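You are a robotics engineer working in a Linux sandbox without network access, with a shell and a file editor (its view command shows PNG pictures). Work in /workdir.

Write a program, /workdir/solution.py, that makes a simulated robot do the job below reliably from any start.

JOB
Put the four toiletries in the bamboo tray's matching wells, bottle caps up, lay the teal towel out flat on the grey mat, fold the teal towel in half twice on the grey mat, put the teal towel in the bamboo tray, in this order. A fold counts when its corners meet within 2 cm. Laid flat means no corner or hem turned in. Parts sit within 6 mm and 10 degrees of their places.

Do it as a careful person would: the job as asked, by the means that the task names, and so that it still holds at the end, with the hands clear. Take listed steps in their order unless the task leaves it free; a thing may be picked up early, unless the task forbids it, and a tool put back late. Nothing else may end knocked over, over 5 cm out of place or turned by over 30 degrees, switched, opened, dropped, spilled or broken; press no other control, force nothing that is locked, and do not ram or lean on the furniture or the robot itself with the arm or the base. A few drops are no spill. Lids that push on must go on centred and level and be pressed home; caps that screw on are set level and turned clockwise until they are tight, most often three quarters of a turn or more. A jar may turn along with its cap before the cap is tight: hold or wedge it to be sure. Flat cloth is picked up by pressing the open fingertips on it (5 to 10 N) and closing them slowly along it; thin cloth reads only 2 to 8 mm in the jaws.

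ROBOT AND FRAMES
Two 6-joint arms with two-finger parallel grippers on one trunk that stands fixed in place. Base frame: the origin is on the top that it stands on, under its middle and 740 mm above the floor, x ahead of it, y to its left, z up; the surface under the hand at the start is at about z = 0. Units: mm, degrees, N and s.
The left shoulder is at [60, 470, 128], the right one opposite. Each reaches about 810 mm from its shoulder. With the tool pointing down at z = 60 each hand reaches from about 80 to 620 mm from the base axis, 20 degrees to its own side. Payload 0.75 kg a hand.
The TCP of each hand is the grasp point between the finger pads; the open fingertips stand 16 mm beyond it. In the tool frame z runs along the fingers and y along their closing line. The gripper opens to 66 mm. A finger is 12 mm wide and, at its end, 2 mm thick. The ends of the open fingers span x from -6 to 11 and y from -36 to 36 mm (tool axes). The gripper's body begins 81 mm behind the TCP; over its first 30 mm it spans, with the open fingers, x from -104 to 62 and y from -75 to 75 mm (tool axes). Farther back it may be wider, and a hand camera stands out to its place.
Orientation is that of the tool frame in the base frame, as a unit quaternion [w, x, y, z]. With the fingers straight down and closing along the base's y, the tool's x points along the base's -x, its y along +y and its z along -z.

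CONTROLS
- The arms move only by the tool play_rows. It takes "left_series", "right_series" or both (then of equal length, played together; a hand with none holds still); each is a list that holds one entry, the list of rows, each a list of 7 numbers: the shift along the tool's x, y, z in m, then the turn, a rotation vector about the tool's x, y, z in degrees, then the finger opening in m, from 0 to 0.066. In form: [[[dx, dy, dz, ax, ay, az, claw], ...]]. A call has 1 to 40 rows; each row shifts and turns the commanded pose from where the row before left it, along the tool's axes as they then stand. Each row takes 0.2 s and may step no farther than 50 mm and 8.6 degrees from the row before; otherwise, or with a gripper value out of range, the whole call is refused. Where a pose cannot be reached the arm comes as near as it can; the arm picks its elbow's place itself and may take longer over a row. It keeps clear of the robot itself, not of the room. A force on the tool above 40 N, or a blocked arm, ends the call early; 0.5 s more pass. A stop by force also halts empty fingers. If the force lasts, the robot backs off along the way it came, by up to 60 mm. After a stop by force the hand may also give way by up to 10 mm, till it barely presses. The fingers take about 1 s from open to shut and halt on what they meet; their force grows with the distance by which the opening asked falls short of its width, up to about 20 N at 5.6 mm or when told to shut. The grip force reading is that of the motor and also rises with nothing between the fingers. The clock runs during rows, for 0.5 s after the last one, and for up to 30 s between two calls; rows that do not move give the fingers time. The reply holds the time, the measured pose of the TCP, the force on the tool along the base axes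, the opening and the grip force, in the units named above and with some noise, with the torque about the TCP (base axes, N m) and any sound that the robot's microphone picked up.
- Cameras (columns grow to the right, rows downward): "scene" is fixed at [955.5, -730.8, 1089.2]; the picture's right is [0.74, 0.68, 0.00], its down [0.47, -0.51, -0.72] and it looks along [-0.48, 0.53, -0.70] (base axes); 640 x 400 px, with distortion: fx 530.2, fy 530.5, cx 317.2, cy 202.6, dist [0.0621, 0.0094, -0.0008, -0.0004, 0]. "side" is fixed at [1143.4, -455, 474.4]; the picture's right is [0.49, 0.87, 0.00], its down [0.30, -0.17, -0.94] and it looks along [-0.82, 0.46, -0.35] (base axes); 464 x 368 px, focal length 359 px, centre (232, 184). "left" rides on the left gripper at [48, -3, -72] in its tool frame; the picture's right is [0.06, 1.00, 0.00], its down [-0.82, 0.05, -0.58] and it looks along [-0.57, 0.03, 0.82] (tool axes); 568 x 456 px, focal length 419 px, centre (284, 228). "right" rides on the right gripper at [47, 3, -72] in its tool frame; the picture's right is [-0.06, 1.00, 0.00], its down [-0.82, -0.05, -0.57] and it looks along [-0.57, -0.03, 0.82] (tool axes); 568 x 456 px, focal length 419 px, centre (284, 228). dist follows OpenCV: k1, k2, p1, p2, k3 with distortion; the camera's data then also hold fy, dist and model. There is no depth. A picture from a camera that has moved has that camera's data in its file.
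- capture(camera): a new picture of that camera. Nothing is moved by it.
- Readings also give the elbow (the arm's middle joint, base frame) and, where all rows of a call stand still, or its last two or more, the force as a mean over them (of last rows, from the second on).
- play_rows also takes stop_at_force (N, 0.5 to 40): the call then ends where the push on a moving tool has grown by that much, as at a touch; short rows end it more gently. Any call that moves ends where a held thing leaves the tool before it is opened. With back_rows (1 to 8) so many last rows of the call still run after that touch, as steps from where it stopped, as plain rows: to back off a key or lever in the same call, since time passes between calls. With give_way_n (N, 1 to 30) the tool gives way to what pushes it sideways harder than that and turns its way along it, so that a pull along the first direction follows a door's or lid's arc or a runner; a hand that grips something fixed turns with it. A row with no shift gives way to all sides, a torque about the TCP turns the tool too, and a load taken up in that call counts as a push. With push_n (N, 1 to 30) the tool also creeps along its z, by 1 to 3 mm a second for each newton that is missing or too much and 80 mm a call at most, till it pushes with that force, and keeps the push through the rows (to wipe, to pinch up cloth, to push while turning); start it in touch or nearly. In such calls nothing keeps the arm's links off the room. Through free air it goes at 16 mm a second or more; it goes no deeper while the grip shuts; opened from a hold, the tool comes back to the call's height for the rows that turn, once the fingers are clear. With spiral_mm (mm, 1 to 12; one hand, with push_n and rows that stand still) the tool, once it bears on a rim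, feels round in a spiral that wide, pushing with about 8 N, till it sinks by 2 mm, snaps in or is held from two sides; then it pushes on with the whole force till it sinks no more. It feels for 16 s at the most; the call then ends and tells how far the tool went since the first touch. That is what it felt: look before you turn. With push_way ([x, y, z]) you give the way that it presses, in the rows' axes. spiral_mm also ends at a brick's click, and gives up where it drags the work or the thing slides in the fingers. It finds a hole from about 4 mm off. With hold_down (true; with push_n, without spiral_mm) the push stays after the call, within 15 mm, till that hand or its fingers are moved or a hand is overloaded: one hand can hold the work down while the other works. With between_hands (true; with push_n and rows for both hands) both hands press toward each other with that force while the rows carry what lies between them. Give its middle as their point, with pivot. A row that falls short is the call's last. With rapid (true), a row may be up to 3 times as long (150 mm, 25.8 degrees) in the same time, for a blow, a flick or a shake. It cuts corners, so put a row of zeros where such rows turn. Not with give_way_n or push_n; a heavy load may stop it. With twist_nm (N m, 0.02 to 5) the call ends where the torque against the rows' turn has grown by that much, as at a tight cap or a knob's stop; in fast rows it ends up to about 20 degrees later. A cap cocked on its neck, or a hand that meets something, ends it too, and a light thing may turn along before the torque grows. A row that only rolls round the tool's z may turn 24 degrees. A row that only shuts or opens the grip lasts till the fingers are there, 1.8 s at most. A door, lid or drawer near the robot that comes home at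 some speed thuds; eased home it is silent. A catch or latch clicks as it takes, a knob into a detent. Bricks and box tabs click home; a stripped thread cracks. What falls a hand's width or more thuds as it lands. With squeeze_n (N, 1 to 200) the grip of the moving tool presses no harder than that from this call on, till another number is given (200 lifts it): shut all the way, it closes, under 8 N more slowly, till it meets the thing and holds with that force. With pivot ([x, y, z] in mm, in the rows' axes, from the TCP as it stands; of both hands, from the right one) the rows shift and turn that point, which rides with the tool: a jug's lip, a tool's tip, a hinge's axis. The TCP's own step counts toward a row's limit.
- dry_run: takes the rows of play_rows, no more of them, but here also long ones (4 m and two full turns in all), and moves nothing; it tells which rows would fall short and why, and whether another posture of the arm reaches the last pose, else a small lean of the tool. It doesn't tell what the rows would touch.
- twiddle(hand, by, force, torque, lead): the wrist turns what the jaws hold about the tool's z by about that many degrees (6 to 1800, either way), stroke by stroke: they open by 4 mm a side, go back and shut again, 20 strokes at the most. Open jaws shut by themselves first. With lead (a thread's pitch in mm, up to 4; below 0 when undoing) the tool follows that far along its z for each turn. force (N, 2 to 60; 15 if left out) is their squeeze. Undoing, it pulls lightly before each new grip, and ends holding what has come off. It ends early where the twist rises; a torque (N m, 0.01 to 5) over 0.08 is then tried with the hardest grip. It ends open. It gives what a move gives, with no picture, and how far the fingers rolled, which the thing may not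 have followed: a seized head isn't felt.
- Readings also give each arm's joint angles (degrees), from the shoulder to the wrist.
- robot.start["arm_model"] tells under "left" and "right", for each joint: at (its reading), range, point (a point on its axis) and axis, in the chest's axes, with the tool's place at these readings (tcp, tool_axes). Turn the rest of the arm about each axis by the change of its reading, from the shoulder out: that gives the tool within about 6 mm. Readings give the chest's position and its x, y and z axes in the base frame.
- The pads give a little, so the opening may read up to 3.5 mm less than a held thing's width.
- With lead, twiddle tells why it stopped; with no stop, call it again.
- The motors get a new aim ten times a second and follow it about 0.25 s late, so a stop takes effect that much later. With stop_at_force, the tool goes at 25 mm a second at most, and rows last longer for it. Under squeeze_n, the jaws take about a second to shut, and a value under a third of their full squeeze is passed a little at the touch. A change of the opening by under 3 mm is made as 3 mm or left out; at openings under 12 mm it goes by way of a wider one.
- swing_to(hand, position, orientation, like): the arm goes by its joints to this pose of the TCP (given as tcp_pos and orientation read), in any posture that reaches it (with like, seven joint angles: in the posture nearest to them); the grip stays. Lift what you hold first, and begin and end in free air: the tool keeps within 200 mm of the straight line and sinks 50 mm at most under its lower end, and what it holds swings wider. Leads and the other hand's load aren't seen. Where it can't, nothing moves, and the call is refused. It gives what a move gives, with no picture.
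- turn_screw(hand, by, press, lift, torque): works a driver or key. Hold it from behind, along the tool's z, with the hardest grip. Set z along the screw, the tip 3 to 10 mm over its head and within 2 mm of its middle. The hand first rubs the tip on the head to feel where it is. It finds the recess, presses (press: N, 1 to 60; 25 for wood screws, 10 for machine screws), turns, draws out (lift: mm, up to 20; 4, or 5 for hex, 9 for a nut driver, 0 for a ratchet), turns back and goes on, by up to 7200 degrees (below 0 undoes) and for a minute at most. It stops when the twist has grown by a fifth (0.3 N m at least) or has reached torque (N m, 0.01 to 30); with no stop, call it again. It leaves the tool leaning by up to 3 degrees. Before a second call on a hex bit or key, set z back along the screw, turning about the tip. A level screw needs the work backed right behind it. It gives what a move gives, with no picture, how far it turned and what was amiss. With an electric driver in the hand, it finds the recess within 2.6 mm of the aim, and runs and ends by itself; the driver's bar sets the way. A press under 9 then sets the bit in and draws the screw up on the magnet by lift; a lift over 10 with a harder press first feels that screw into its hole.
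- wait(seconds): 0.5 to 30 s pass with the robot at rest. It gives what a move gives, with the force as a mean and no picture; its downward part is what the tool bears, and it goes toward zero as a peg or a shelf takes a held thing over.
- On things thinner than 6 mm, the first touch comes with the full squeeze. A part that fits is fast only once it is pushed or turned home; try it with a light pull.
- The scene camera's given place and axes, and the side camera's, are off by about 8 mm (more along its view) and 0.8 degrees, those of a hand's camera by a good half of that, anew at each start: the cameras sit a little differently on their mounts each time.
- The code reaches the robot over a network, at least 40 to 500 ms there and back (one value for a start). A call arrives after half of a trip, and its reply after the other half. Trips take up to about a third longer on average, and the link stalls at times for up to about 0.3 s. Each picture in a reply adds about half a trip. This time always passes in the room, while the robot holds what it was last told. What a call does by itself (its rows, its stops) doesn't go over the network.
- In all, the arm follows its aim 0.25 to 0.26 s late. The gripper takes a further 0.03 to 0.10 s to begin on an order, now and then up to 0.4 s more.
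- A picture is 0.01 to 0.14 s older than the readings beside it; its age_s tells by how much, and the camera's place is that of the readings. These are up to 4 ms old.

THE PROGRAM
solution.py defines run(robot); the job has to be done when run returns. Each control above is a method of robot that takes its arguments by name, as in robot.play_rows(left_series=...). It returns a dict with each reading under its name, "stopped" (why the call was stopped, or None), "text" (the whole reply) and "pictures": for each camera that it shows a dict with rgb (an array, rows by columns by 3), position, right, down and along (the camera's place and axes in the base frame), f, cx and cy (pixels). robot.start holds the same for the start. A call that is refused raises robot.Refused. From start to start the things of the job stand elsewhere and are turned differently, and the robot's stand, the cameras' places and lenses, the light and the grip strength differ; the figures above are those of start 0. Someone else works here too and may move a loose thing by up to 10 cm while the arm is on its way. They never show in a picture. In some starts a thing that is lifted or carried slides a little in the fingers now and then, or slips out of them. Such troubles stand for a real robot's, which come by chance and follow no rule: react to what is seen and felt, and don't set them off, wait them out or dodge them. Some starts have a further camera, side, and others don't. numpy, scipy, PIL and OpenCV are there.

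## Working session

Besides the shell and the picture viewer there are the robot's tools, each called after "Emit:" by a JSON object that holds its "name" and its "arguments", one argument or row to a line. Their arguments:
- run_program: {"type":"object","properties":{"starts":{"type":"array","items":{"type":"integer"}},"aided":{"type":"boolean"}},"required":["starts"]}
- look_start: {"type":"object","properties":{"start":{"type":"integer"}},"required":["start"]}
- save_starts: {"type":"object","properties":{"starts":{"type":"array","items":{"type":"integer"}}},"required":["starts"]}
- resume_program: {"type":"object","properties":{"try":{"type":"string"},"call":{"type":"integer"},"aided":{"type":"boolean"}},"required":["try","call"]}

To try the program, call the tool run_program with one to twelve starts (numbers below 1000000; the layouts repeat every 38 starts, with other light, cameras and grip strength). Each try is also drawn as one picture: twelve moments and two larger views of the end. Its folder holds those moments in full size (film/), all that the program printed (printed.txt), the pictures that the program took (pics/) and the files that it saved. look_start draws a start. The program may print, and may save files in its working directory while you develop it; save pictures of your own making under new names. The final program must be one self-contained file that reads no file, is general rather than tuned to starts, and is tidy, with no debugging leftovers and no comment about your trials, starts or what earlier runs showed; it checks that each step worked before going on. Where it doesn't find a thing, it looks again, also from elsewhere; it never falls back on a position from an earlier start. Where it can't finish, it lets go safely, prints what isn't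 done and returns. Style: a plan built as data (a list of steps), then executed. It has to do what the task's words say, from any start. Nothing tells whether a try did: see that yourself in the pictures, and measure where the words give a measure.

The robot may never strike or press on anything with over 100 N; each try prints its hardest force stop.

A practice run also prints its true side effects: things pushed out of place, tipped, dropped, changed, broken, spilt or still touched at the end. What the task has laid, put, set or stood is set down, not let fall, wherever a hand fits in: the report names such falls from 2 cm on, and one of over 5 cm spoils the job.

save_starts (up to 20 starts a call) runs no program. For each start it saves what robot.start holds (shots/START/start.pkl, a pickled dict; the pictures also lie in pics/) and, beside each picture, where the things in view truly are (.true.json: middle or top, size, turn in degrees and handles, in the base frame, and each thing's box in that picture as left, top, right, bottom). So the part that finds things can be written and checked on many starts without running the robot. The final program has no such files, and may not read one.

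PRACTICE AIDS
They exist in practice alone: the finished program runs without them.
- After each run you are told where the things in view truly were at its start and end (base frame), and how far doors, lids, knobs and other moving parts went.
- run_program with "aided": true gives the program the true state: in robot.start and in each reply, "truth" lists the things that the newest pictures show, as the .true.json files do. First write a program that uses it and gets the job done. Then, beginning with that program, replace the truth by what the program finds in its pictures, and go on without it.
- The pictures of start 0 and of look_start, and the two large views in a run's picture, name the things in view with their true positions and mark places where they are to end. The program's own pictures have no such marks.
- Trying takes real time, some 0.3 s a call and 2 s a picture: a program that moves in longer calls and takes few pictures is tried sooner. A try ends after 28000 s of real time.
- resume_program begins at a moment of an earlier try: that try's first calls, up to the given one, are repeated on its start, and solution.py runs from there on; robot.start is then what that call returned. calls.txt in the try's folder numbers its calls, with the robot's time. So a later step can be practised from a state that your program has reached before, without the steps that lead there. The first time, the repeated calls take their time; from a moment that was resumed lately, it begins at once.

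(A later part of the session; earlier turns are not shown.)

```bash
cd /workdir && ls -la . src dev && wc -l src/* && cat src/10_head.py src/20_arm.py
```

```text
.:
total 112
drwxr-xr-x  9 agent agent  4096 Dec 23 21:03 .
drwxr-xr-x 22 root  root   4096 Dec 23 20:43 ..
drwxr-xr-x  3 agent agent  4096 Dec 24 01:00 dev
drwxr-xr-x  2 agent agent  4096 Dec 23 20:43 pics
drwxr-xr-x 45 agent agent  4096 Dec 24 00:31 runs
drwxr-xr-x 40 agent agent  4096 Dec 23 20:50 shots
-rw-r--r--  1 agent agent 74366 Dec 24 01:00 solution.py
drwxr-xr-x  2 agent agent  4096 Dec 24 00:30 src
drwxr-xr-x  3 agent agent  4096 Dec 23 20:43 start0
drwxr-xr-x  2 agent agent  4096 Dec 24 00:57 view

dev:
total 1172
drwxr-xr-x 3 agent agent   4096 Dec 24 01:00 .
drwxr-xr-x 9 agent agent   4096 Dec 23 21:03 ..
drwxr-xr-x 2 agent agent   4096 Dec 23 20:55 __pycache__
-rw-r--r-- 1 agent agent    457 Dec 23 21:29 an1.py
-rw-r--r-- 1 agent agent   1166 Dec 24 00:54 an_edge.py
-rw-r--r-- 1 agent agent   1862 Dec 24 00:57 an_edge2.py
-rw-r--r-- 1 agent agent    882 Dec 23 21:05 an_fric.py
-rw-r--r-- 1 agent agent    871 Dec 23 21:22 an_k.py
-rw-r--r-- 1 agent agent    582 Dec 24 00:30 build.py
-rw-r--r-- 1 agent agent    790 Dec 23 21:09 cal004.py
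-rw-r--r-- 1 agent agent   1227 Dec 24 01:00 chk_find.py
-rw-r--r-- 1 agent agent    576 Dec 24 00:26 chk_things.py
-rw-r--r-- 1 agent agent    401 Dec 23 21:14 chk_views.py
-rw-r--r-- 1 agent agent   3279 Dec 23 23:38 cl.py
-rw-r--r-- 1 agent agent   1970 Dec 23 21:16 exp_c1.py
-rw-r--r-- 1 agent agent    777 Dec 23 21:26 exp_c2.py
-rw-r--r-- 1 agent agent    724 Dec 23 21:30 exp_c3.py
-rw-r--r-- 1 agent agent   1049 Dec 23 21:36 exp_c4.py
-rw-r--r-- 1 agent agent    986 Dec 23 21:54 exp_c5.py
-rw-r--r-- 1 agent agent   1379 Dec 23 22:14 exp_c6.py
-rw-r--r-- 1 agent agent   1315 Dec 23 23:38 exp_f1.py
-rw-r--r-- 1 agent agent   1923 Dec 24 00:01 exp_f2.py
-rw-r--r-- 1 agent agent    912 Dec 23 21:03 exp_fric.py
-rw-r--r-- 1 agent agent   1616 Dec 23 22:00 exp_p1.py
-rw-r--r-- 1 agent agent   1261 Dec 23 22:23 exp_p2.py
-rw-r--r-- 1 agent agent   1015 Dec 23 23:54 exp_p3.py
-rw-r--r-- 1 agent agent   4747 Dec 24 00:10 exp_t1.py
-rw-r--r-- 1 agent agent    326 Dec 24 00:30 exp_t2.py
-rw-r--r-- 1 agent agent    823 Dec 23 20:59 fing.py
-rw-r--r-- 1 agent agent    806 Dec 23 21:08 fing2.py
-rw-r--r-- 1 agent agent    927 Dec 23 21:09 fing3.py
-rw-r--r-- 1 agent agent   1921 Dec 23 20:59 fitm.py
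-rw-r--r-- 1 agent agent   2798 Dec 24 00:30 harness.py
-rw-r--r-- 1 agent agent   1959 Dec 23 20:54 kin.py
-rw-r--r-- 1 agent agent    208 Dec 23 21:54 last.sh
-rw-r--r-- 1 agent agent    612 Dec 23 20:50 montage.py
-rw-r--r-- 1 agent agent   2530 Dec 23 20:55 mot.py
-rw-r--r-- 1 agent agent   1692 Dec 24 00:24 off.py
-rw-r--r-- 1 agent agent   3545 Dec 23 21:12 pick_views.py
-rw-r--r-- 1 agent agent    624 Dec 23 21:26 pics.py
-rw-r--r-- 1 agent agent 945542 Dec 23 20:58 pnp.pkl
-rw-r--r-- 1 agent agent   1712 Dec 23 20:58 pnp.py
-rw-r--r-- 1 agent agent    704 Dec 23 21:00 sag.py
-rw-r--r-- 1 agent agent  67989 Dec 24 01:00 sol.py
-rw-r--r-- 1 agent agent   3159 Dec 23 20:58 vis.py
-rw-r--r-- 1 agent agent    454 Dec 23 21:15 ws.py

src:
total 92
drwxr-xr-x 2 agent agent  4096 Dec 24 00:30 .
drwxr-xr-x 9 agent agent  4096 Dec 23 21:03 ..
-rw-r--r-- 1 agent agent  2926 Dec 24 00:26 10_head.py
-rw-r--r-- 1 agent agent 12243 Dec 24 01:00 20_arm.py
-rw-r--r-- 1 agent agent  8397 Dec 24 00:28 30_view.py
-rw-r--r-- 1 agent agent  8471 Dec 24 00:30 40_survey.py
-rw-r--r-- 1 agent agent  4918 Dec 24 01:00 50_things.py
-rw-r--r-- 1 agent agent  9488 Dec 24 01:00 55_see_things.py
-rw-r--r-- 1 agent agent 21516 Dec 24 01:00 60_toiletries.py
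  106 src/10_head.py
  223 src/20_arm.py
  162 src/30_view.py
  150 src/40_survey.py
  107 src/50_things.py
  166 src/55_see_things.py
  361 src/60_toiletries.py
 1275 total
"""Packs a bamboo tray: four toiletries go into their wells, then a towel is laid flat, folded twice and put in.

Lengths are in mm. Angles given as plain numbers are in degrees; joint vectors are in radians.
Poses are 4 x 4 matrices in the base frame unless their name says otherwise.
"""
import itertools
from dataclasses import dataclass
from functools import cached_property

import cv2
import numpy as np
from scipy import ndimage
from scipy.optimize import least_squares, minimize
from scipy.spatial.transform import Rotation

HANDS = ("left", "right")
UP = np.array([0.0, 0.0, 1.0])


class Failed(Exception):
    """A step could not be done."""


# ---------------------------------------------------------------- geometry

def spin(axis, angle):
    """Rotation by an angle in radians about axis 0, 1 or 2."""
    c, s = np.cos(angle), np.sin(angle)
    i, j = (axis + 1) % 3, (axis + 2) % 3
    matrix = np.eye(3)
    matrix[i, i], matrix[i, j], matrix[j, i], matrix[j, j] = c, -s, s, c
    return matrix


def turn(degrees):
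    """Rotation matrix of a rotation vector."""
    return cv2.Rodrigues(np.radians(np.asarray(degrees, float)))[0]


def turn_of(matrix):
    """Rotation vector of a rotation matrix."""
    return np.degrees(Rotation.from_matrix(matrix).as_rotvec())


def pose(rotation, position):
    matrix = np.eye(4)
    matrix[:3, :3], matrix[:3, 3] = rotation, position
    return matrix


def inverse(frame):
    return pose(frame[:3, :3].T, -frame[:3, :3].T @ frame[:3, 3])


def nudge(six):
    """Pose of a shift and a rotation vector."""
    return pose(turn(six[3:6]), six[:3])


def flat_pose(x, y, yaw):
    return pose(spin(2, np.radians(yaw)), [x, y, 0.0])


def shifted(frame, by):
    return pose(frame[:3, :3], frame[:3, 3] + by)


def carry(frame, points):
    """Points given in a frame, in that frame's parent."""
    return np.asarray(points, float) @ frame[:3, :3].T + frame[:3, 3]


def blend(a, b, share):
    return pose(a[:3, :3] @ turn(share * turn_of(a[:3, :3].T @ b[:3, :3])), a[:3, 3] + share * (b[:3, 3] - a[:3, 3]))


def length(vector):
    return np.linalg.norm(vector, axis=-1)


def unit(vector):
    return vector / np.maximum(length(vector), 1e-9)[..., None]


def heading(vector):
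    return np.degrees(np.arctan2(vector[1], vector[0]))


def along(degrees):
    """Level unit vector with this heading."""
    return np.array([np.cos(np.radians(degrees)), np.sin(np.radians(degrees)), 0.0])


def wrapped(degrees, period=360.0):
    return (degrees + period / 2) % period - period / 2


def at_height(point, z):
    return np.array([point[0], point[1], z], float)


def pointing(yaw=0.0, lean=0.0, toward=None):
    """Tool rotation: fingers down and turned by yaw, then leant so that they point toward a heading."""
    axis = along((yaw if toward is None else toward) - 90.0)
    return turn(lean * axis) @ spin(2, np.radians(yaw)) @ np.diag([-1.0, 1.0, -1.0])


# ---------------------------------------------------------------- arms

UPPER_ARM = np.array([59.55, 0.0, 300.0])
FOREARM = 300.0
WRIST_TO_TCP = 199.75
FINGER_TIP = 16.0
OPEN = 66.0
JOINT_RANGE = np.radians([[-120, 120], [-30, 68], [6, 170], [-120, 120], [8, 124], [-171, 171]])
ROW_TIME = 0.2
STIFFNESS = np.array([300.0, 300.0, 280.0, 70.0, 70.0, 70.0])  # N m per radian
TIP = pose(np.eye(3), [4.0, 0.0, FINGER_TIP])  # the middle between the fingertips, in the tool frame


class Arm:
    """Kinematics of one arm, with the errors of its readings and the lag of its soft joints."""

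    def __init__(self, hand, start):
        self.hand = hand
        self.sense = -1.0 if hand == "left" else 1.0
        self.shoulder = np.add(start["arm_model"][hand]["point"][1], start["chest position"]).round()
        self.errors = np.zeros(18)  # joint zeros, then shift and turn of the camera's mount and of the arm's foot
        self.take(start)
        self.command, self.push, self.led = self.joints.copy(), 0.0, np.zeros(6)
        self.opening = min(self.gap, OPEN)
        self.given_mount = inverse(self.read_pose) @ given_camera_pose(start["pictures"][hand])

    def take(self, reply):
        w, x, y, z = reply[self.hand + "_orientation"]
        self.read_pose = pose(Rotation.from_quat([x, y, z, w]).as_matrix(), reply[self.hand + "_tcp_pos"])
        self.gap = reply[self.hand + "_finger_gap"]
        coarse = np.radians(np.delete(reply[self.hand + "_joint angles"], 2))
        slopes = np.column_stack([self.links(coarse + 1e-4 * axis)[2][:3, 3] - self.links(coarse)[2][:3, 3] for axis in np.eye(6)]) / 1e-4
        miss = self.read_pose[:3, 3] - self.links(coarse)[2][:3, 3]
        self.joints = coarse + slopes.T @ np.linalg.solve(slopes @ slopes.T + 200 ** 2 * np.eye(3), miss)  # the angles are read rounded

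    def links(self, joints):
        """Elbow, wrist and tool pose as the motors would read them."""
        upper = spin(2, self.sense * joints[0]) @ spin(1, joints[1])
        fore = upper @ spin(1, joints[2])
        tool = fore @ spin(2, self.sense * joints[3]) @ spin(1, joints[4]) @ spin(2, self.sense * joints[5])
        elbow = self.shoulder + upper @ UPPER_ARM
        wrist = elbow + fore[:, 2] * FOREARM
        return elbow, wrist, pose(tool, wrist + tool[:, 2] * WRIST_TO_TCP)

    def read_inverse(self, tool):
        """Joints, elbow up, at which the motors read this pose; None if it is too far."""
        wrist = tool[:3, 3] - tool[:3, 2] * WRIST_TO_TCP - self.shoulder
        upper, span = length(UPPER_ARM), length(wrist)
        cosine = (span ** 2 - upper ** 2 - FOREARM ** 2) / (2 * upper * FOREARM)
        if abs(cosine) > 1:
            return None
        bend, crank, swivel = np.arccos(cosine), np.arctan2(UPPER_ARM[0], UPPER_ARM[2]), np.arctan2(wrist[1], wrist[0])
        raised = np.arccos(wrist[2] / span) - np.arctan2(FOREARM * np.sin(bend), upper + FOREARM * cosine)
        rest = (spin(2, swivel) @ spin(1, raised + bend)).T @ tool[:3, :3]
        return np.array([self.sense * swivel, raised - crank, bend + crank, self.sense * np.arctan2(rest[1, 2], rest[0, 2]),
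                         np.arccos(np.clip(rest[2, 2], -1, 1)), self.sense * np.arctan2(rest[2, 1], -rest[2, 0])])

    def foot(self, errors):
        pivot = pose(np.eye(3), at_height(self.shoulder, 0))
        return pivot @ nudge(errors[12:]) @ inverse(pivot)

    def true_pose(self, joints, errors=None):
        errors = self.errors if errors is None else errors
        return self.foot(errors) @ self.links(joints + np.radians(errors[:6]))[2]

    def mount(self, errors=None):
        """The camera's pose in the tool frame."""
        return self.given_mount @ nudge((self.errors if errors is None else errors)[6:12])

    @property
    def pose(self):
        return self.true_pose(self.joints)

    @property
    def tip(self):
        return self.pose @ TIP

    def solve(self, tool):
        """Readings at which the tool truly has this pose; None if the arm cannot take it."""
        joints = self.read_inverse(inverse(self.foot(self.errors)) @ tool)
        if joints is None:
            return None
        joints = joints - np.radians(self.errors[:6])
        inside = np.all(joints > JOINT_RANGE[:, 0]) and np.all(joints < JOINT_RANGE[:, 1])
        return joints if inside and joints[2] > np.radians(22) else None

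    def leant(self, position, rotation, most=90, spare=2):
        """The tool pose with the fingertips at a position and this rotation, leant to or from the shoulder as little as the arm needs."""
        axis = along(heading(np.subtract(position, self.shoulder)) - 90.0)
        for lean in sorted(range(-most, most + 1, 2), key=abs):
            tools = [pose(turn((lean + more) * axis) @ rotation, position) @ inverse(TIP) for more in (0, -spare, spare)]
            if all(joints is not None and abs(joints[3]) < np.radians(95) for joints in map(self.solve, tools)):
                return tools[0]
        raise Failed(f"the {self.hand} hand cannot reach {np.round(position)}")

    def raised(self, tool, height):
        """A tool pose with its fingertips brought to a height."""
        return self.leant(at_height((tool @ TIP)[:3, 3], height), tool[:3, :3])

    def track(self, poses):
        """Readings along a way through poses: the fingertips go straight where they can, the tool turns as the joints do."""
        track = [self.joints]
        for tool in poses:
            first, last = track[-1], self.solve(tool)
            if last is None:
                raise Failed(f"the {self.hand} hand cannot reach {tool[:3, 3].round()}")
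            shares = np.linspace(0, 1, 13)[1:]
            curved = [first + share * (last - first) for share in shares]
            start, end = (self.true_pose(first) @ TIP)[:3, 3], (tool @ TIP)[:3, 3]
            straight = [self.solve(pose(self.true_pose(joints)[:3, :3], start + share * (end - start)) @ inverse(TIP))
                        for share, joints in zip(shares, curved)]
            track += straight if all(joints is not None and np.abs(joints - other).max() < 0.6
                                     for joints, other in zip(straight, curved)) else curved
        return np.array(track)

    def softness(self, joints):
        """How far weight pulls each joint from its command, and how far friction lets it lag."""
        out = length((self.links(joints)[1] - self.shoulder)[:2])
        return np.radians([[0, 0.00235 * out, 0.47, 0, 0, 0], [0.14, 0.2 + 0.0014 * out, 0.48, 0.15, 0.28, 0.17]])

    def flex(self, joints, push):
        """How far beyond its reading each joint has to be commanded for the fingertips to push down with a force."""
        def height(values):
            return carry(self.links(values)[2], TIP[:3, 3])[2]
        return np.array([height(joints) - height(joints + 1e-4 * axis) for axis in np.eye(6)]) * 10 * push / STIFFNESS

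    def commands(self, path, push=0.0):
        """Joint commands that lead the soft joints, against weight and friction, along a path of readings."""
        sag, friction = self.softness(self.joints)
        lead = self.command - self.joints + sag - self.flex(self.joints, self.push)
        extra = np.zeros(6)  # how much more than expected a joint lags in the way that it was last led
        if self.push:
            lead = np.clip(lead, -friction, friction)
        else:
            surplus = lead - np.where(self.led, self.led * friction, np.clip(lead, -friction, friction))
            extra = np.clip(surplus / 2, -0.004, 0.004) * np.abs(self.led)
            self.command, lead = self.command - surplus + extra, lead - surplus + extra
        last, result = self.joints, []
        for index, joints in enumerate(path):
            sag, friction = self.softness(joints)
            low, high = -friction + extra * (self.led < 0), friction + extra * (self.led > 0)
            lead = np.clip(lead + 12 * (joints - last), low, high)
            result.append(joints - sag + lead + (self.flex(joints, push) if push and index >= len(path) - 2 else 0))
            last = joints
        self.push, self.led = push, (1.0 * (lead > high - 1e-4) - (lead < low + 1e-4)) * (push == 0)
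        return result

    def stopped(self):
        """After a stop, the command is the measured pose."""
        self.command, self.led = self.joints.copy(), np.zeros(6)

    def rows(self, commands, openings):
        poses = [self.links(joints)[2] for joints in [self.command] + commands]
        steps = [inverse(a) @ b for a, b in zip(poses, poses[1:])]
        return [[float(v) for v in (*step[:3, 3] / 1000, *turn_of(step[:3, :3]), opening / 1000)]
                for step, opening in zip(steps, openings)]


class Rig:
    """Moves the two arms in true coordinates and takes pictures."""

    def __init__(self, robot):
        self.robot = robot
        self.arms = {hand: Arm(hand, robot.start) for hand in HANDS}
        self.scene_error = np.zeros(6)

    def take(self, reply):
        for arm in self.arms.values():
            arm.take(reply)
        return reply

    def move(self, ways, speed=200.0, openings=None, rest=0, push=0.0, **options):
        """Takes each hand through its poses (as many for each), in step; returns why it stopped, or None."""
        tracks = {hand: self.arms[hand].track(way if isinstance(way, list) else [way]) for hand, way in ways.items()}
        tools = [[self.arms[hand].links(joints)[2] for joints in track] for hand, track in tracks.items()]
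        times = np.max([[max(length(b[:3, 3] - a[:3, 3]) / speed, length(turn_of(a[:3, :3].T @ b[:3, :3])) / 34, 1e-6)
                         for a, b in zip(series, series[1:])] for series in tools], axis=0)
        times = np.r_[0, np.cumsum(times)]
        count = int(np.ceil(times[-1] / ROW_TIME + 1.2))
        pace = np.minimum(1, np.minimum(np.arange(count) + 1.0, count - np.arange(count) - 0.4) / 2)
        marks = np.r_[np.cumsum(pace) / pace.sum(), np.ones(rest)] * times[-1]
        paths = {hand: np.column_stack([np.interp(marks, times, column) for column in track.T]) for hand, track in tracks.items()}
        return self.play({hand: self.arms[hand].commands(path, push) for hand, path in paths.items()}, openings, **options)

    def press(self, hands, push):
        """Bears down with a force on what the fingertips touch."""
        self.play({hand: self.arms[hand].commands([self.arms[hand].joints] * 2, push) for hand in hands})

    def play(self, commands, openings=None, **options):
        while True:
            long = [index for hand, series in commands.items() for index, row in enumerate(self.arms[hand].rows(series, np.zeros(len(series))))
                    if length(row[:3]) > 0.049 or length(row[3:6]) > 8.4]
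            if not long:
                break
            commands = {hand: series[:long[0]] + [(([self.arms[hand].command] + series)[long[0]] + series[long[0]]) / 2] + series[long[0]:]
                        for hand, series in commands.items()}
        rows = {}
        for hand, series in commands.items():
            arm = self.arms[hand]
            final = (openings or {}).get(hand, arm.opening)
            rows[hand] = arm.rows(series, np.linspace(arm.opening, final, len(series) + 1)[1:])
            arm.opening = final
        count = len(next(iter(rows.values())))
        for part in np.array_split(np.arange(count), int(np.ceil(count / 40))):
            series = {hand + "_series": [[rows[hand][i] for i in part]] for hand in rows}
            reply = self.take(self.robot.play_rows(**series, **options))
            for hand in rows:
                self.arms[hand].command = commands[hand][part[-1]]
                if reply["stopped"]:
                    self.arms[hand].stopped()
            if reply["stopped"]:
                return reply["stopped"]
        return None

    def grip(self, openings, seconds=0.2, **options):
        """Works the fingers while the arms stand still."""
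        count = max(1, round(seconds / ROW_TIME))
        return self.play({hand: [self.arms[hand].command] * count for hand in openings}, openings, **options)

    def look(self, camera):
        return View(self, camera, self.robot.capture(camera=camera)["pictures"][camera])
```

```bash
cd /workdir && cat src/30_view.py src/40_survey.py
```

```text
# ---------------------------------------------------------------- pictures

FINGER_PIECES = [np.array([[x, y, z] for z, xs, ys in piece for x in xs for y in ys], float) for piece in (
    [(16, (-2, 10), (0, 2)), (-24, (-8, 19), (0, 14)), (-52, (-13, 24), (0, 24))],
    [(-42, (-30, 24), (2, 45)), (-60, (-60, 24), (2, 45))])]


def given_camera_pose(picture):
    axes = np.column_stack([picture["right"], picture["down"], picture["along"]])
    return pose(Rotation.from_matrix(axes).as_matrix(), picture["position"])


def sample(image, pixels, order=1):
    return ndimage.map_coordinates(image, [pixels[..., 1], pixels[..., 0]], order=order, mode="nearest")


class View:
    """A picture without lens distortion, its colour measures and the way to its camera's true pose."""

    def __init__(self, rig, camera, picture):
        self.rig, self.camera = rig, camera
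        self.arm = rig.arms.get(camera)
        self.given_pose = given_camera_pose(picture)
        self.focal = np.array([picture["f"], picture.get("fy", picture["f"])])
        self.centre = np.array([picture["cx"], picture["cy"]]) - 0.5
        rgb = np.asarray(picture["rgb"], np.float32)
        if "dist" in picture:
            lens = np.array([[self.focal[0], 0, self.centre[0]], [0, self.focal[1], self.centre[1]], [0, 0, 1]])
            rgb = cv2.undistort(rgb, lens, np.asarray(picture["dist"], float))
        self.rgb = cv2.GaussianBlur(rgb, (0, 0), 0.7)
        red, green, blue = np.moveaxis(self.rgb, 2, 0)
        self.light = self.rgb.mean(axis=2)
        self.yellow = ((red + green) / 2 - blue) / (self.light + 10)
        self.red = (red - green) / (self.light + 10)
        self.size = np.array(self.light.shape[::-1])
        self.tones = np.stack([np.log(self.light + 10), 1.5 * self.yellow, 1.5 * self.red], axis=-1)
        self.paint = {"pink": (self.red > 0.18) & (self.yellow < 0.5 * self.red) & (self.light > 40),
                      "red": (self.red > 0.5) & (self.yellow > 0.4 * self.red) & (self.light > 20),
                      "green": (self.red < -0.25) & (self.yellow > -0.06) & (self.light > 20),
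                      "glossy": (self.red < 0.2) & (self.yellow > -0.15) & (self.light > 15),
                      "white": (np.abs(self.red) < 0.18) & (self.yellow < 0.16) & (self.light > 40)}
        if self.arm:
            self.joints, self.gap = self.arm.joints.copy(), self.arm.gap

    def pose_with(self, errors):
        if self.arm:
            return self.arm.true_pose(self.joints, errors) @ self.arm.mount(errors)
        return self.given_pose @ nudge(errors)

    @property
    def pose(self):
        return self.pose_with(self.arm.errors if self.arm else self.rig.scene_error)

    def project(self, points, camera=None):
        local = carry(inverse(self.pose if camera is None else camera), points)
        return local[..., :2] / np.maximum(local[..., 2:], 1.0) * self.focal + self.centre

    def ground(self, pixels, z=0.0):
        """Where the rays of pixels meet the level z."""
        camera = self.pose
        flat = (np.asarray(pixels, float) - self.centre) / self.focal
        rays = np.concatenate([flat, np.ones_like(flat[..., :1])], axis=-1) @ camera[:3, :3].T
        return camera[:3, 3] + rays * ((z - camera[2, 3]) / np.minimum(rays[..., 2:], -1e-3))

    def inside(self, pixels, margin=2):
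        return np.all((pixels >= margin) & (pixels <= self.size - 1 - margin), axis=-1)

    def top_view(self, image, low, high, step, z=0.0):
        """A measure of this picture laid out on a level grid: rows run along x, columns along y; nan where unseen."""
        x, y = np.meshgrid(np.arange(low[0], high[0], step), np.arange(low[1], high[1], step), indexing="ij")
        pixels = self.project(np.stack([x, y, np.full_like(x, z, float)], axis=-1))
        return np.where(self.inside(pixels), sample(image, pixels), np.nan)

    def cover(self, clouds, margin=4):
        """True where the hulls of these clouds of points are in the picture."""
        mask = np.zeros(self.light.shape, np.uint8)
        for cloud in clouds:
            if carry(inverse(self.pose), cloud)[:, 2].min() > 5:
                cv2.fillConvexPoly(mask, cv2.convexHull(np.clip(self.project(cloud), -5000, 5000).round().astype(np.int32)), 1)
        return cv2.dilate(mask, np.ones((2 * margin + 1, 2 * margin + 1))) > 0

    def at(self, image, pixels):
        """The image's values at the nearest pixels."""
        cells = np.clip(np.rint(pixels), 0, self.size - 1).astype(int)
        return image[cells[..., 1], cells[..., 0]]

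    @cached_property
    def fingers(self):
        """True where the camera's own fingers hide the room."""
        mask = np.zeros(self.light.shape, np.uint8)
        if self.arm:
            for side, piece in itertools.product((-1, 1), FINGER_PIECES):
                corners = self.project((piece + [0, self.gap / 2, 0]) * [1, side, 1], self.arm.mount())
                cv2.fillConvexPoly(mask, cv2.convexHull(np.clip(corners, -5000, 5000).round().astype(np.int32)), 1)
        return cv2.dilate(mask, np.ones((9, 9))) > 0

    def find_edges(self, edges, camera, reach, test, hidden=None):
        """Seeks each edge point across its edge, up to reach pixels away, where test(inner, outer) holds.

        Gives the indices of the points found, their pixels and the edges' normals in the picture.
        """
        pixels = self.project(edges.points, camera)
        tangents = self.project(edges.points + 0.5 * edges.tangents, camera) - pixels
        outward = self.project(edges.points + 0.5 * edges.outward, camera) - pixels
        normals = unit(tangents[:, ::-1] * [1, -1])
        normals *= np.where(np.sum(normals * outward, axis=1) < 0, -1, 1)[:, None]
        steps = np.arange(-reach - 3, reach + 3.01, 0.5)
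        lines = pixels[:, None] + normals[:, None] * steps[None, :, None]
        usable = self.inside(lines, 1) & (carry(inverse(camera), edges.points)[:, 2:] > 20)
        if hidden is not None:
            usable &= sample(hidden.astype(np.uint8), lines, 0) == 0
        colours = np.stack([sample(image, lines) for image in (self.light, self.yellow, self.red)])
        count = len(steps) - 12
        inner, outer = (Colour(*colours[:, :, first:first + count]) for first in (1, 11))
        slope = (colours[0, :, 7:7 + count] - colours[0, :, 5:5 + count]) * np.sign(outer.light - inner.light)
        strength = slope * (test(inner, outer) & usable[:, :count] & usable[:, 12:])
        index, best = np.arange(len(pixels)), np.clip(np.argmax(strength, axis=1), 1, count - 2)
        before, peak, after = (slope[index, best + k] for k in (-1, 0, 1))
        found = (strength[index, best] > 3) & (peak >= np.maximum(before, after))
        offset = steps[best + 6] + 0.25 * (before - after) / np.minimum(before - 2 * peak + after, -1e-6)
        return index[found], (pixels + normals * offset[:, None])[found], normals[found]


@dataclass
class Colour:
    light: np.ndarray
    yellow: np.ndarray
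    red: np.ndarray


@dataclass
class Edges:
    """Points on the edges of a thing, each with its edge's direction and the way out."""
    points: np.ndarray
    tangents: np.ndarray
    outward: np.ndarray

    def __add__(self, other):
        return Edges(np.r_[self.points, other.points], np.r_[self.tangents, other.tangents], np.r_[self.outward, other.outward])

    def moved(self, frame):
        return Edges(carry(frame, self.points), self.tangents @ frame[:3, :3].T, self.outward @ frame[:3, :3].T)


def straight_edge(start, end, outward, step):
    start, end = np.array(start, float), np.array(end, float)
    count = max(2, int(length(end - start) / step))
    points = start + (end - start) * ((np.arange(count) + 0.5) / count)[:, None]
    return Edges(points, np.tile(unit(end - start), (count, 1)), np.tile(np.array(outward, float), (count, 1)))


def rectangle_edges(centre, size, step):
    corners = np.add(centre, np.array([[-1, -1, 0], [1, -1, 0], [1, 1, 0], [-1, 1, 0]]) * [size[0] / 2, size[1] / 2, 0])
    sides = [straight_edge(a, b, np.cross(unit(b - a), UP), step) for a, b in zip(corners, np.roll(corners, -1, axis=0))]
    return sum(sides[1:], sides[0])


def circle_edges(centre, radius, count=24):
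    outward = np.array([along(angle) for angle in np.arange(count) * 360 / count])
    return Edges(centre + radius * outward, np.cross(UP, outward), outward)


# ---------------------------------------------------------------- the mat, the tray and the arms' errors

MAT_SIZE = np.array([340.0, 470.0])
TRAY_HALF, TRAY_RIM, TRAY_FLOOR = 135.0, 24.0, 6.0
TOWEL_BAY, TOWEL_BAY_SIZE = np.array([0.0, 31.0, TRAY_RIM]), (258.0, 196.0)
BOTTLE_WELLS = [np.array([-102.5, -101.4, TRAY_RIM]), np.array([-45.2, -101.4, TRAY_RIM])]
CARTON_WELL = np.array([8.7, -101.3, TRAY_RIM])
SOAP_WELL = np.array([84.0, -101.5, TRAY_RIM])
MAT_EDGES = rectangle_edges([0, 0, 0], MAT_SIZE, 6)
TRAY_EDGES = (circle_edges(BOTTLE_WELLS[0], 17) + circle_edges(BOTTLE_WELLS[1], 17) + rectangle_edges(CARTON_WELL, (23, 43), 4)
              + rectangle_edges(SOAP_WELL, (67, 50), 5) + rectangle_edges(TOWEL_BAY, TOWEL_BAY_SIZE, 8))
CLOSE_TRAY_EDGES = (circle_edges(BOTTLE_WELLS[0], 17, 48) + circle_edges(BOTTLE_WELLS[1], 17, 48) + rectangle_edges(CARTON_WELL, (23, 43), 2)
                    + rectangle_edges(SOAP_WELL, (67, 50), 3) + rectangle_edges(TOWEL_BAY, TOWEL_BAY_SIZE, 5))
FINGER_EDGES = (straight_edge([0.5, 33, 16], [8, 33, 16], [0, 0, 1], 1.2) + straight_edge([-1.8, 33, 14], [-6.7, 33, -16], [-1, 0, 0], 3)
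                + straight_edge([0.5, -33, 16], [8, -33, 16], [0, 0, 1], 1.2) + straight_edge([-1.8, -33, 14], [-6.7, -33, -16], [-1, 0, 0], 3))
ARM_SPREAD = np.array([1.5, 1, 1, 3, 2, 2] + [3, 3, 3, 0.5, 0.5, 0.5] + [4, 4, 2, 0.3, 0.3, 0.3])
SCENE_SPREAD = np.array([8, 8, 12, 0.8, 0.8, 0.8])
TABLE_AREA = (100, -800), (800, 800)


def mat_border(inner, outer):
    return (outer.yellow - inner.yellow > 0.22) & (inner.red > -0.3) & (inner.light > 0.3 * outer.light) & (outer.light > 1.2 * inner.light)


def well_border(inner, outer):
    return (outer.yellow > 0.1) & (inner.yellow > 0.05) & (outer.light > 1.15 * inner.light)


def finger_border(inner, outer):
    return (inner.light < 60) & (outer.light > 1.6 * inner.light + 5)


def best_fit(view, measure, edges, z, yaws, width):
    """Place and yaw at which a measure rises the most from inside the edges to outside; also that mean rise."""
    step = 3.0
    top = view.top_view(measure, *TABLE_AREA, step, z)
    top = np.nan_to_num(top, nan=np.nanmedian(top)).astype(np.float32)
    half = int(length(edges.points[:, :2]).max() / step) + 5
    best = (-np.inf, None)
    for yaw in yaws:
        turned = edges.moved(flat_pose(0, 0, yaw))
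        pattern = np.zeros((2 * half + 1, 2 * half + 1), np.float32)
        for sign in (-1, 1):
            cells = ((turned.points + sign * width * turned.outward)[:, :2] / step).round().astype(int) + half
            np.add.at(pattern, tuple(cells.T), sign / len(cells))
        score = cv2.filter2D(top, -1, pattern, borderType=cv2.BORDER_REPLICATE)
        cell = np.unravel_index(score.argmax(), score.shape)
        best = max(best, (score[cell], [*(TABLE_AREA[0] + step * np.array(cell)), yaw]), key=lambda pair: pair[0])
    return np.array(best[1], float), best[0]


class Survey:
    """Finds the mat and the tray and, from their edges in all pictures together, the errors of arms and cameras."""

    def __init__(self, rig, scene):
        self.rig, self.views = rig, [scene]
        self.mat_place = best_fit(scene, np.clip(scene.yellow, -0.15, 0.25), MAT_EDGES, 0, range(-20, 21, 2), 7)[0]
        self.tray_place = np.zeros(3)
        self.adjust([8, 5, 3], with_tray=False)
        self.find_tray(scene)
        self.adjust([3, 2])

    def find_tray(self, scene):
        wood = np.log(scene.light + 5) * (scene.yellow > 0.1)
        shade = np.where(wood > 0, wood - ndimage.gaussian_filter(wood, 6) / np.maximum(ndimage.gaussian_filter((wood > 0) * 1.0, 6), 0.01), 0)
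        self.tray_place = best_fit(scene, np.clip(shade, -0.3, 0.3), TRAY_EDGES, TRAY_RIM, range(-180, 180, 3), 4)[0]

    @property
    def mat(self):
        return flat_pose(*self.mat_place)

    @property
    def tray(self):
        return flat_pose(*self.tray_place)

    def matches(self, view, reach, with_tray):
        """Edge points found in a view, as (frame's name, points in that frame, pixels, normals)."""
        camera, hidden = view.pose, view.fingers
        found = []
        for name, edges, frame, test in [("mat", MAT_EDGES, self.mat, mat_border), ("tray", TRAY_EDGES, self.tray, well_border)][:1 + with_tray]:
            index, pixels, normals = view.find_edges(edges.moved(frame), camera, reach, test, hidden)
            found.append((name, edges.points[index], pixels, normals))
        if view.arm and view.gap > OPEN - 0.5:
            index, pixels, normals = view.find_edges(FINGER_EDGES, view.arm.mount(), 1.5 * reach, finger_border)
            found.append(("fingers", FINGER_EDGES.points[index], pixels, normals))
        return found

    def adjust(self, reaches, with_tray=True):
        """Matches edges and fits all errors in turn, seeking the edges ever nearer to where they are expected."""
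        arms = self.rig.arms
        spread = np.r_[ARM_SPREAD, ARM_SPREAD, SCENE_SPREAD, np.full(6, 1e3)]
        for reach in reaches:
            matched = [(view, self.matches(view, reach if view.arm or len(self.views) == 1 else 2, with_tray)) for view in self.views]

            def misfits(values):
                errors = {"left": values[:18], "right": values[18:36], "scene": values[36:42]}
                frames = {"mat": flat_pose(*values[42:45]), "tray": flat_pose(*values[45:])}
                result = []
                for view, found in matched:
                    camera = view.pose_with(errors[view.camera])
                    for name, points, pixels, normals in found:
                        if name == "fingers":
                            shown = view.project(points, view.arm.mount(errors[view.camera]))
                        else:
                            shown = view.project(carry(frames[name], points), camera)
                        result.append(np.sum((shown - pixels) * normals, axis=1))
                return np.concatenate(result)

            values = np.r_[arms["left"].errors, arms["right"].errors, self.rig.scene_error, self.mat_place, self.tray_place]
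            middle = np.r_[np.zeros(42), values[42:]]
            values, self.misfit, self.info = robust_fit(misfits, values, middle, spread, max(0.6, reach / 5))
            arms["left"].errors, arms["right"].errors, self.rig.scene_error, self.mat_place, self.tray_place = np.split(values, [18, 36, 42, 45])


def robust_fit(misfits, values, middle, spread, scale, rounds=2):
    """Gauss-Newton fit that discounts misfits beyond scale and holds the values near their middle."""
    for _ in range(rounds):
        base = misfits(values)
        slopes = np.column_stack([(misfits(values + 0.01 * axis) - base) / 0.01 for axis in np.eye(len(values))])
        step = np.zeros(len(values))
        for _ in range(8):
            weights = 1 / (1 + ((base + slopes @ step) / scale) ** 2) / (2 * scale) ** 2
            information = slopes.T @ (slopes * weights[:, None]) + np.diag(spread ** -2.0)
            step = -np.linalg.solve(information, slopes.T @ (weights * base) + (values - middle) / spread ** 2)
        values = values + step
    return values, misfits(values), information



# Where the hands look from: x and y from the mat's middle, height, yaw and lean.
HIGH_VIEWS = [{"left": (-120, 270, 280, -20, -15), "right": (-90, -170, 290, -45, -25)},
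              {"left": (-60, 340, 220, 60, -25), "right": (-60, -60, 220, 80, 10)}]
LOW_VIEWS = [{"left": (30, 230, 150, 90, 10), "right": (50, -240, 140, 90, 10)},
             {"left": (-170, 220, 140, 45, 10), "right": (-170, -140, 140, 90, -35)},
             {"left": (-170, 340, 140, -45, -35), "right": (-170, 40, 130, 45, 10)},
             {"left": (-60, 230, 140, -45, -15), "right": (-170, -140, 130, 0, 10)},
             {"left": (-170, 140, 130, -90, 10), "right": (-60, -160, 130, -45, 10)}]


def survey_table(rig):
    """Looks at the mat and the tray from many sides, first from high up, and fits all errors to what is seen."""
    survey = Survey(rig, View(rig, "scene", rig.robot.start["pictures"]["scene"]))
    for views, reaches in ((HIGH_VIEWS, [60, 30, 15]), (LOW_VIEWS, [30, 15])):
        for both in views:
            rig.move({hand: pose(pointing(yaw, lean), survey.mat[:3, 3] + [x, y, z]) for hand, (x, y, z, yaw, lean) in both.items()}, rest=1)
            survey.views += [rig.look(hand) for hand in HANDS]
        survey.adjust(reaches, with_tray=False)
        survey.adjust([10, 5, 3, 3])
    return survey
```

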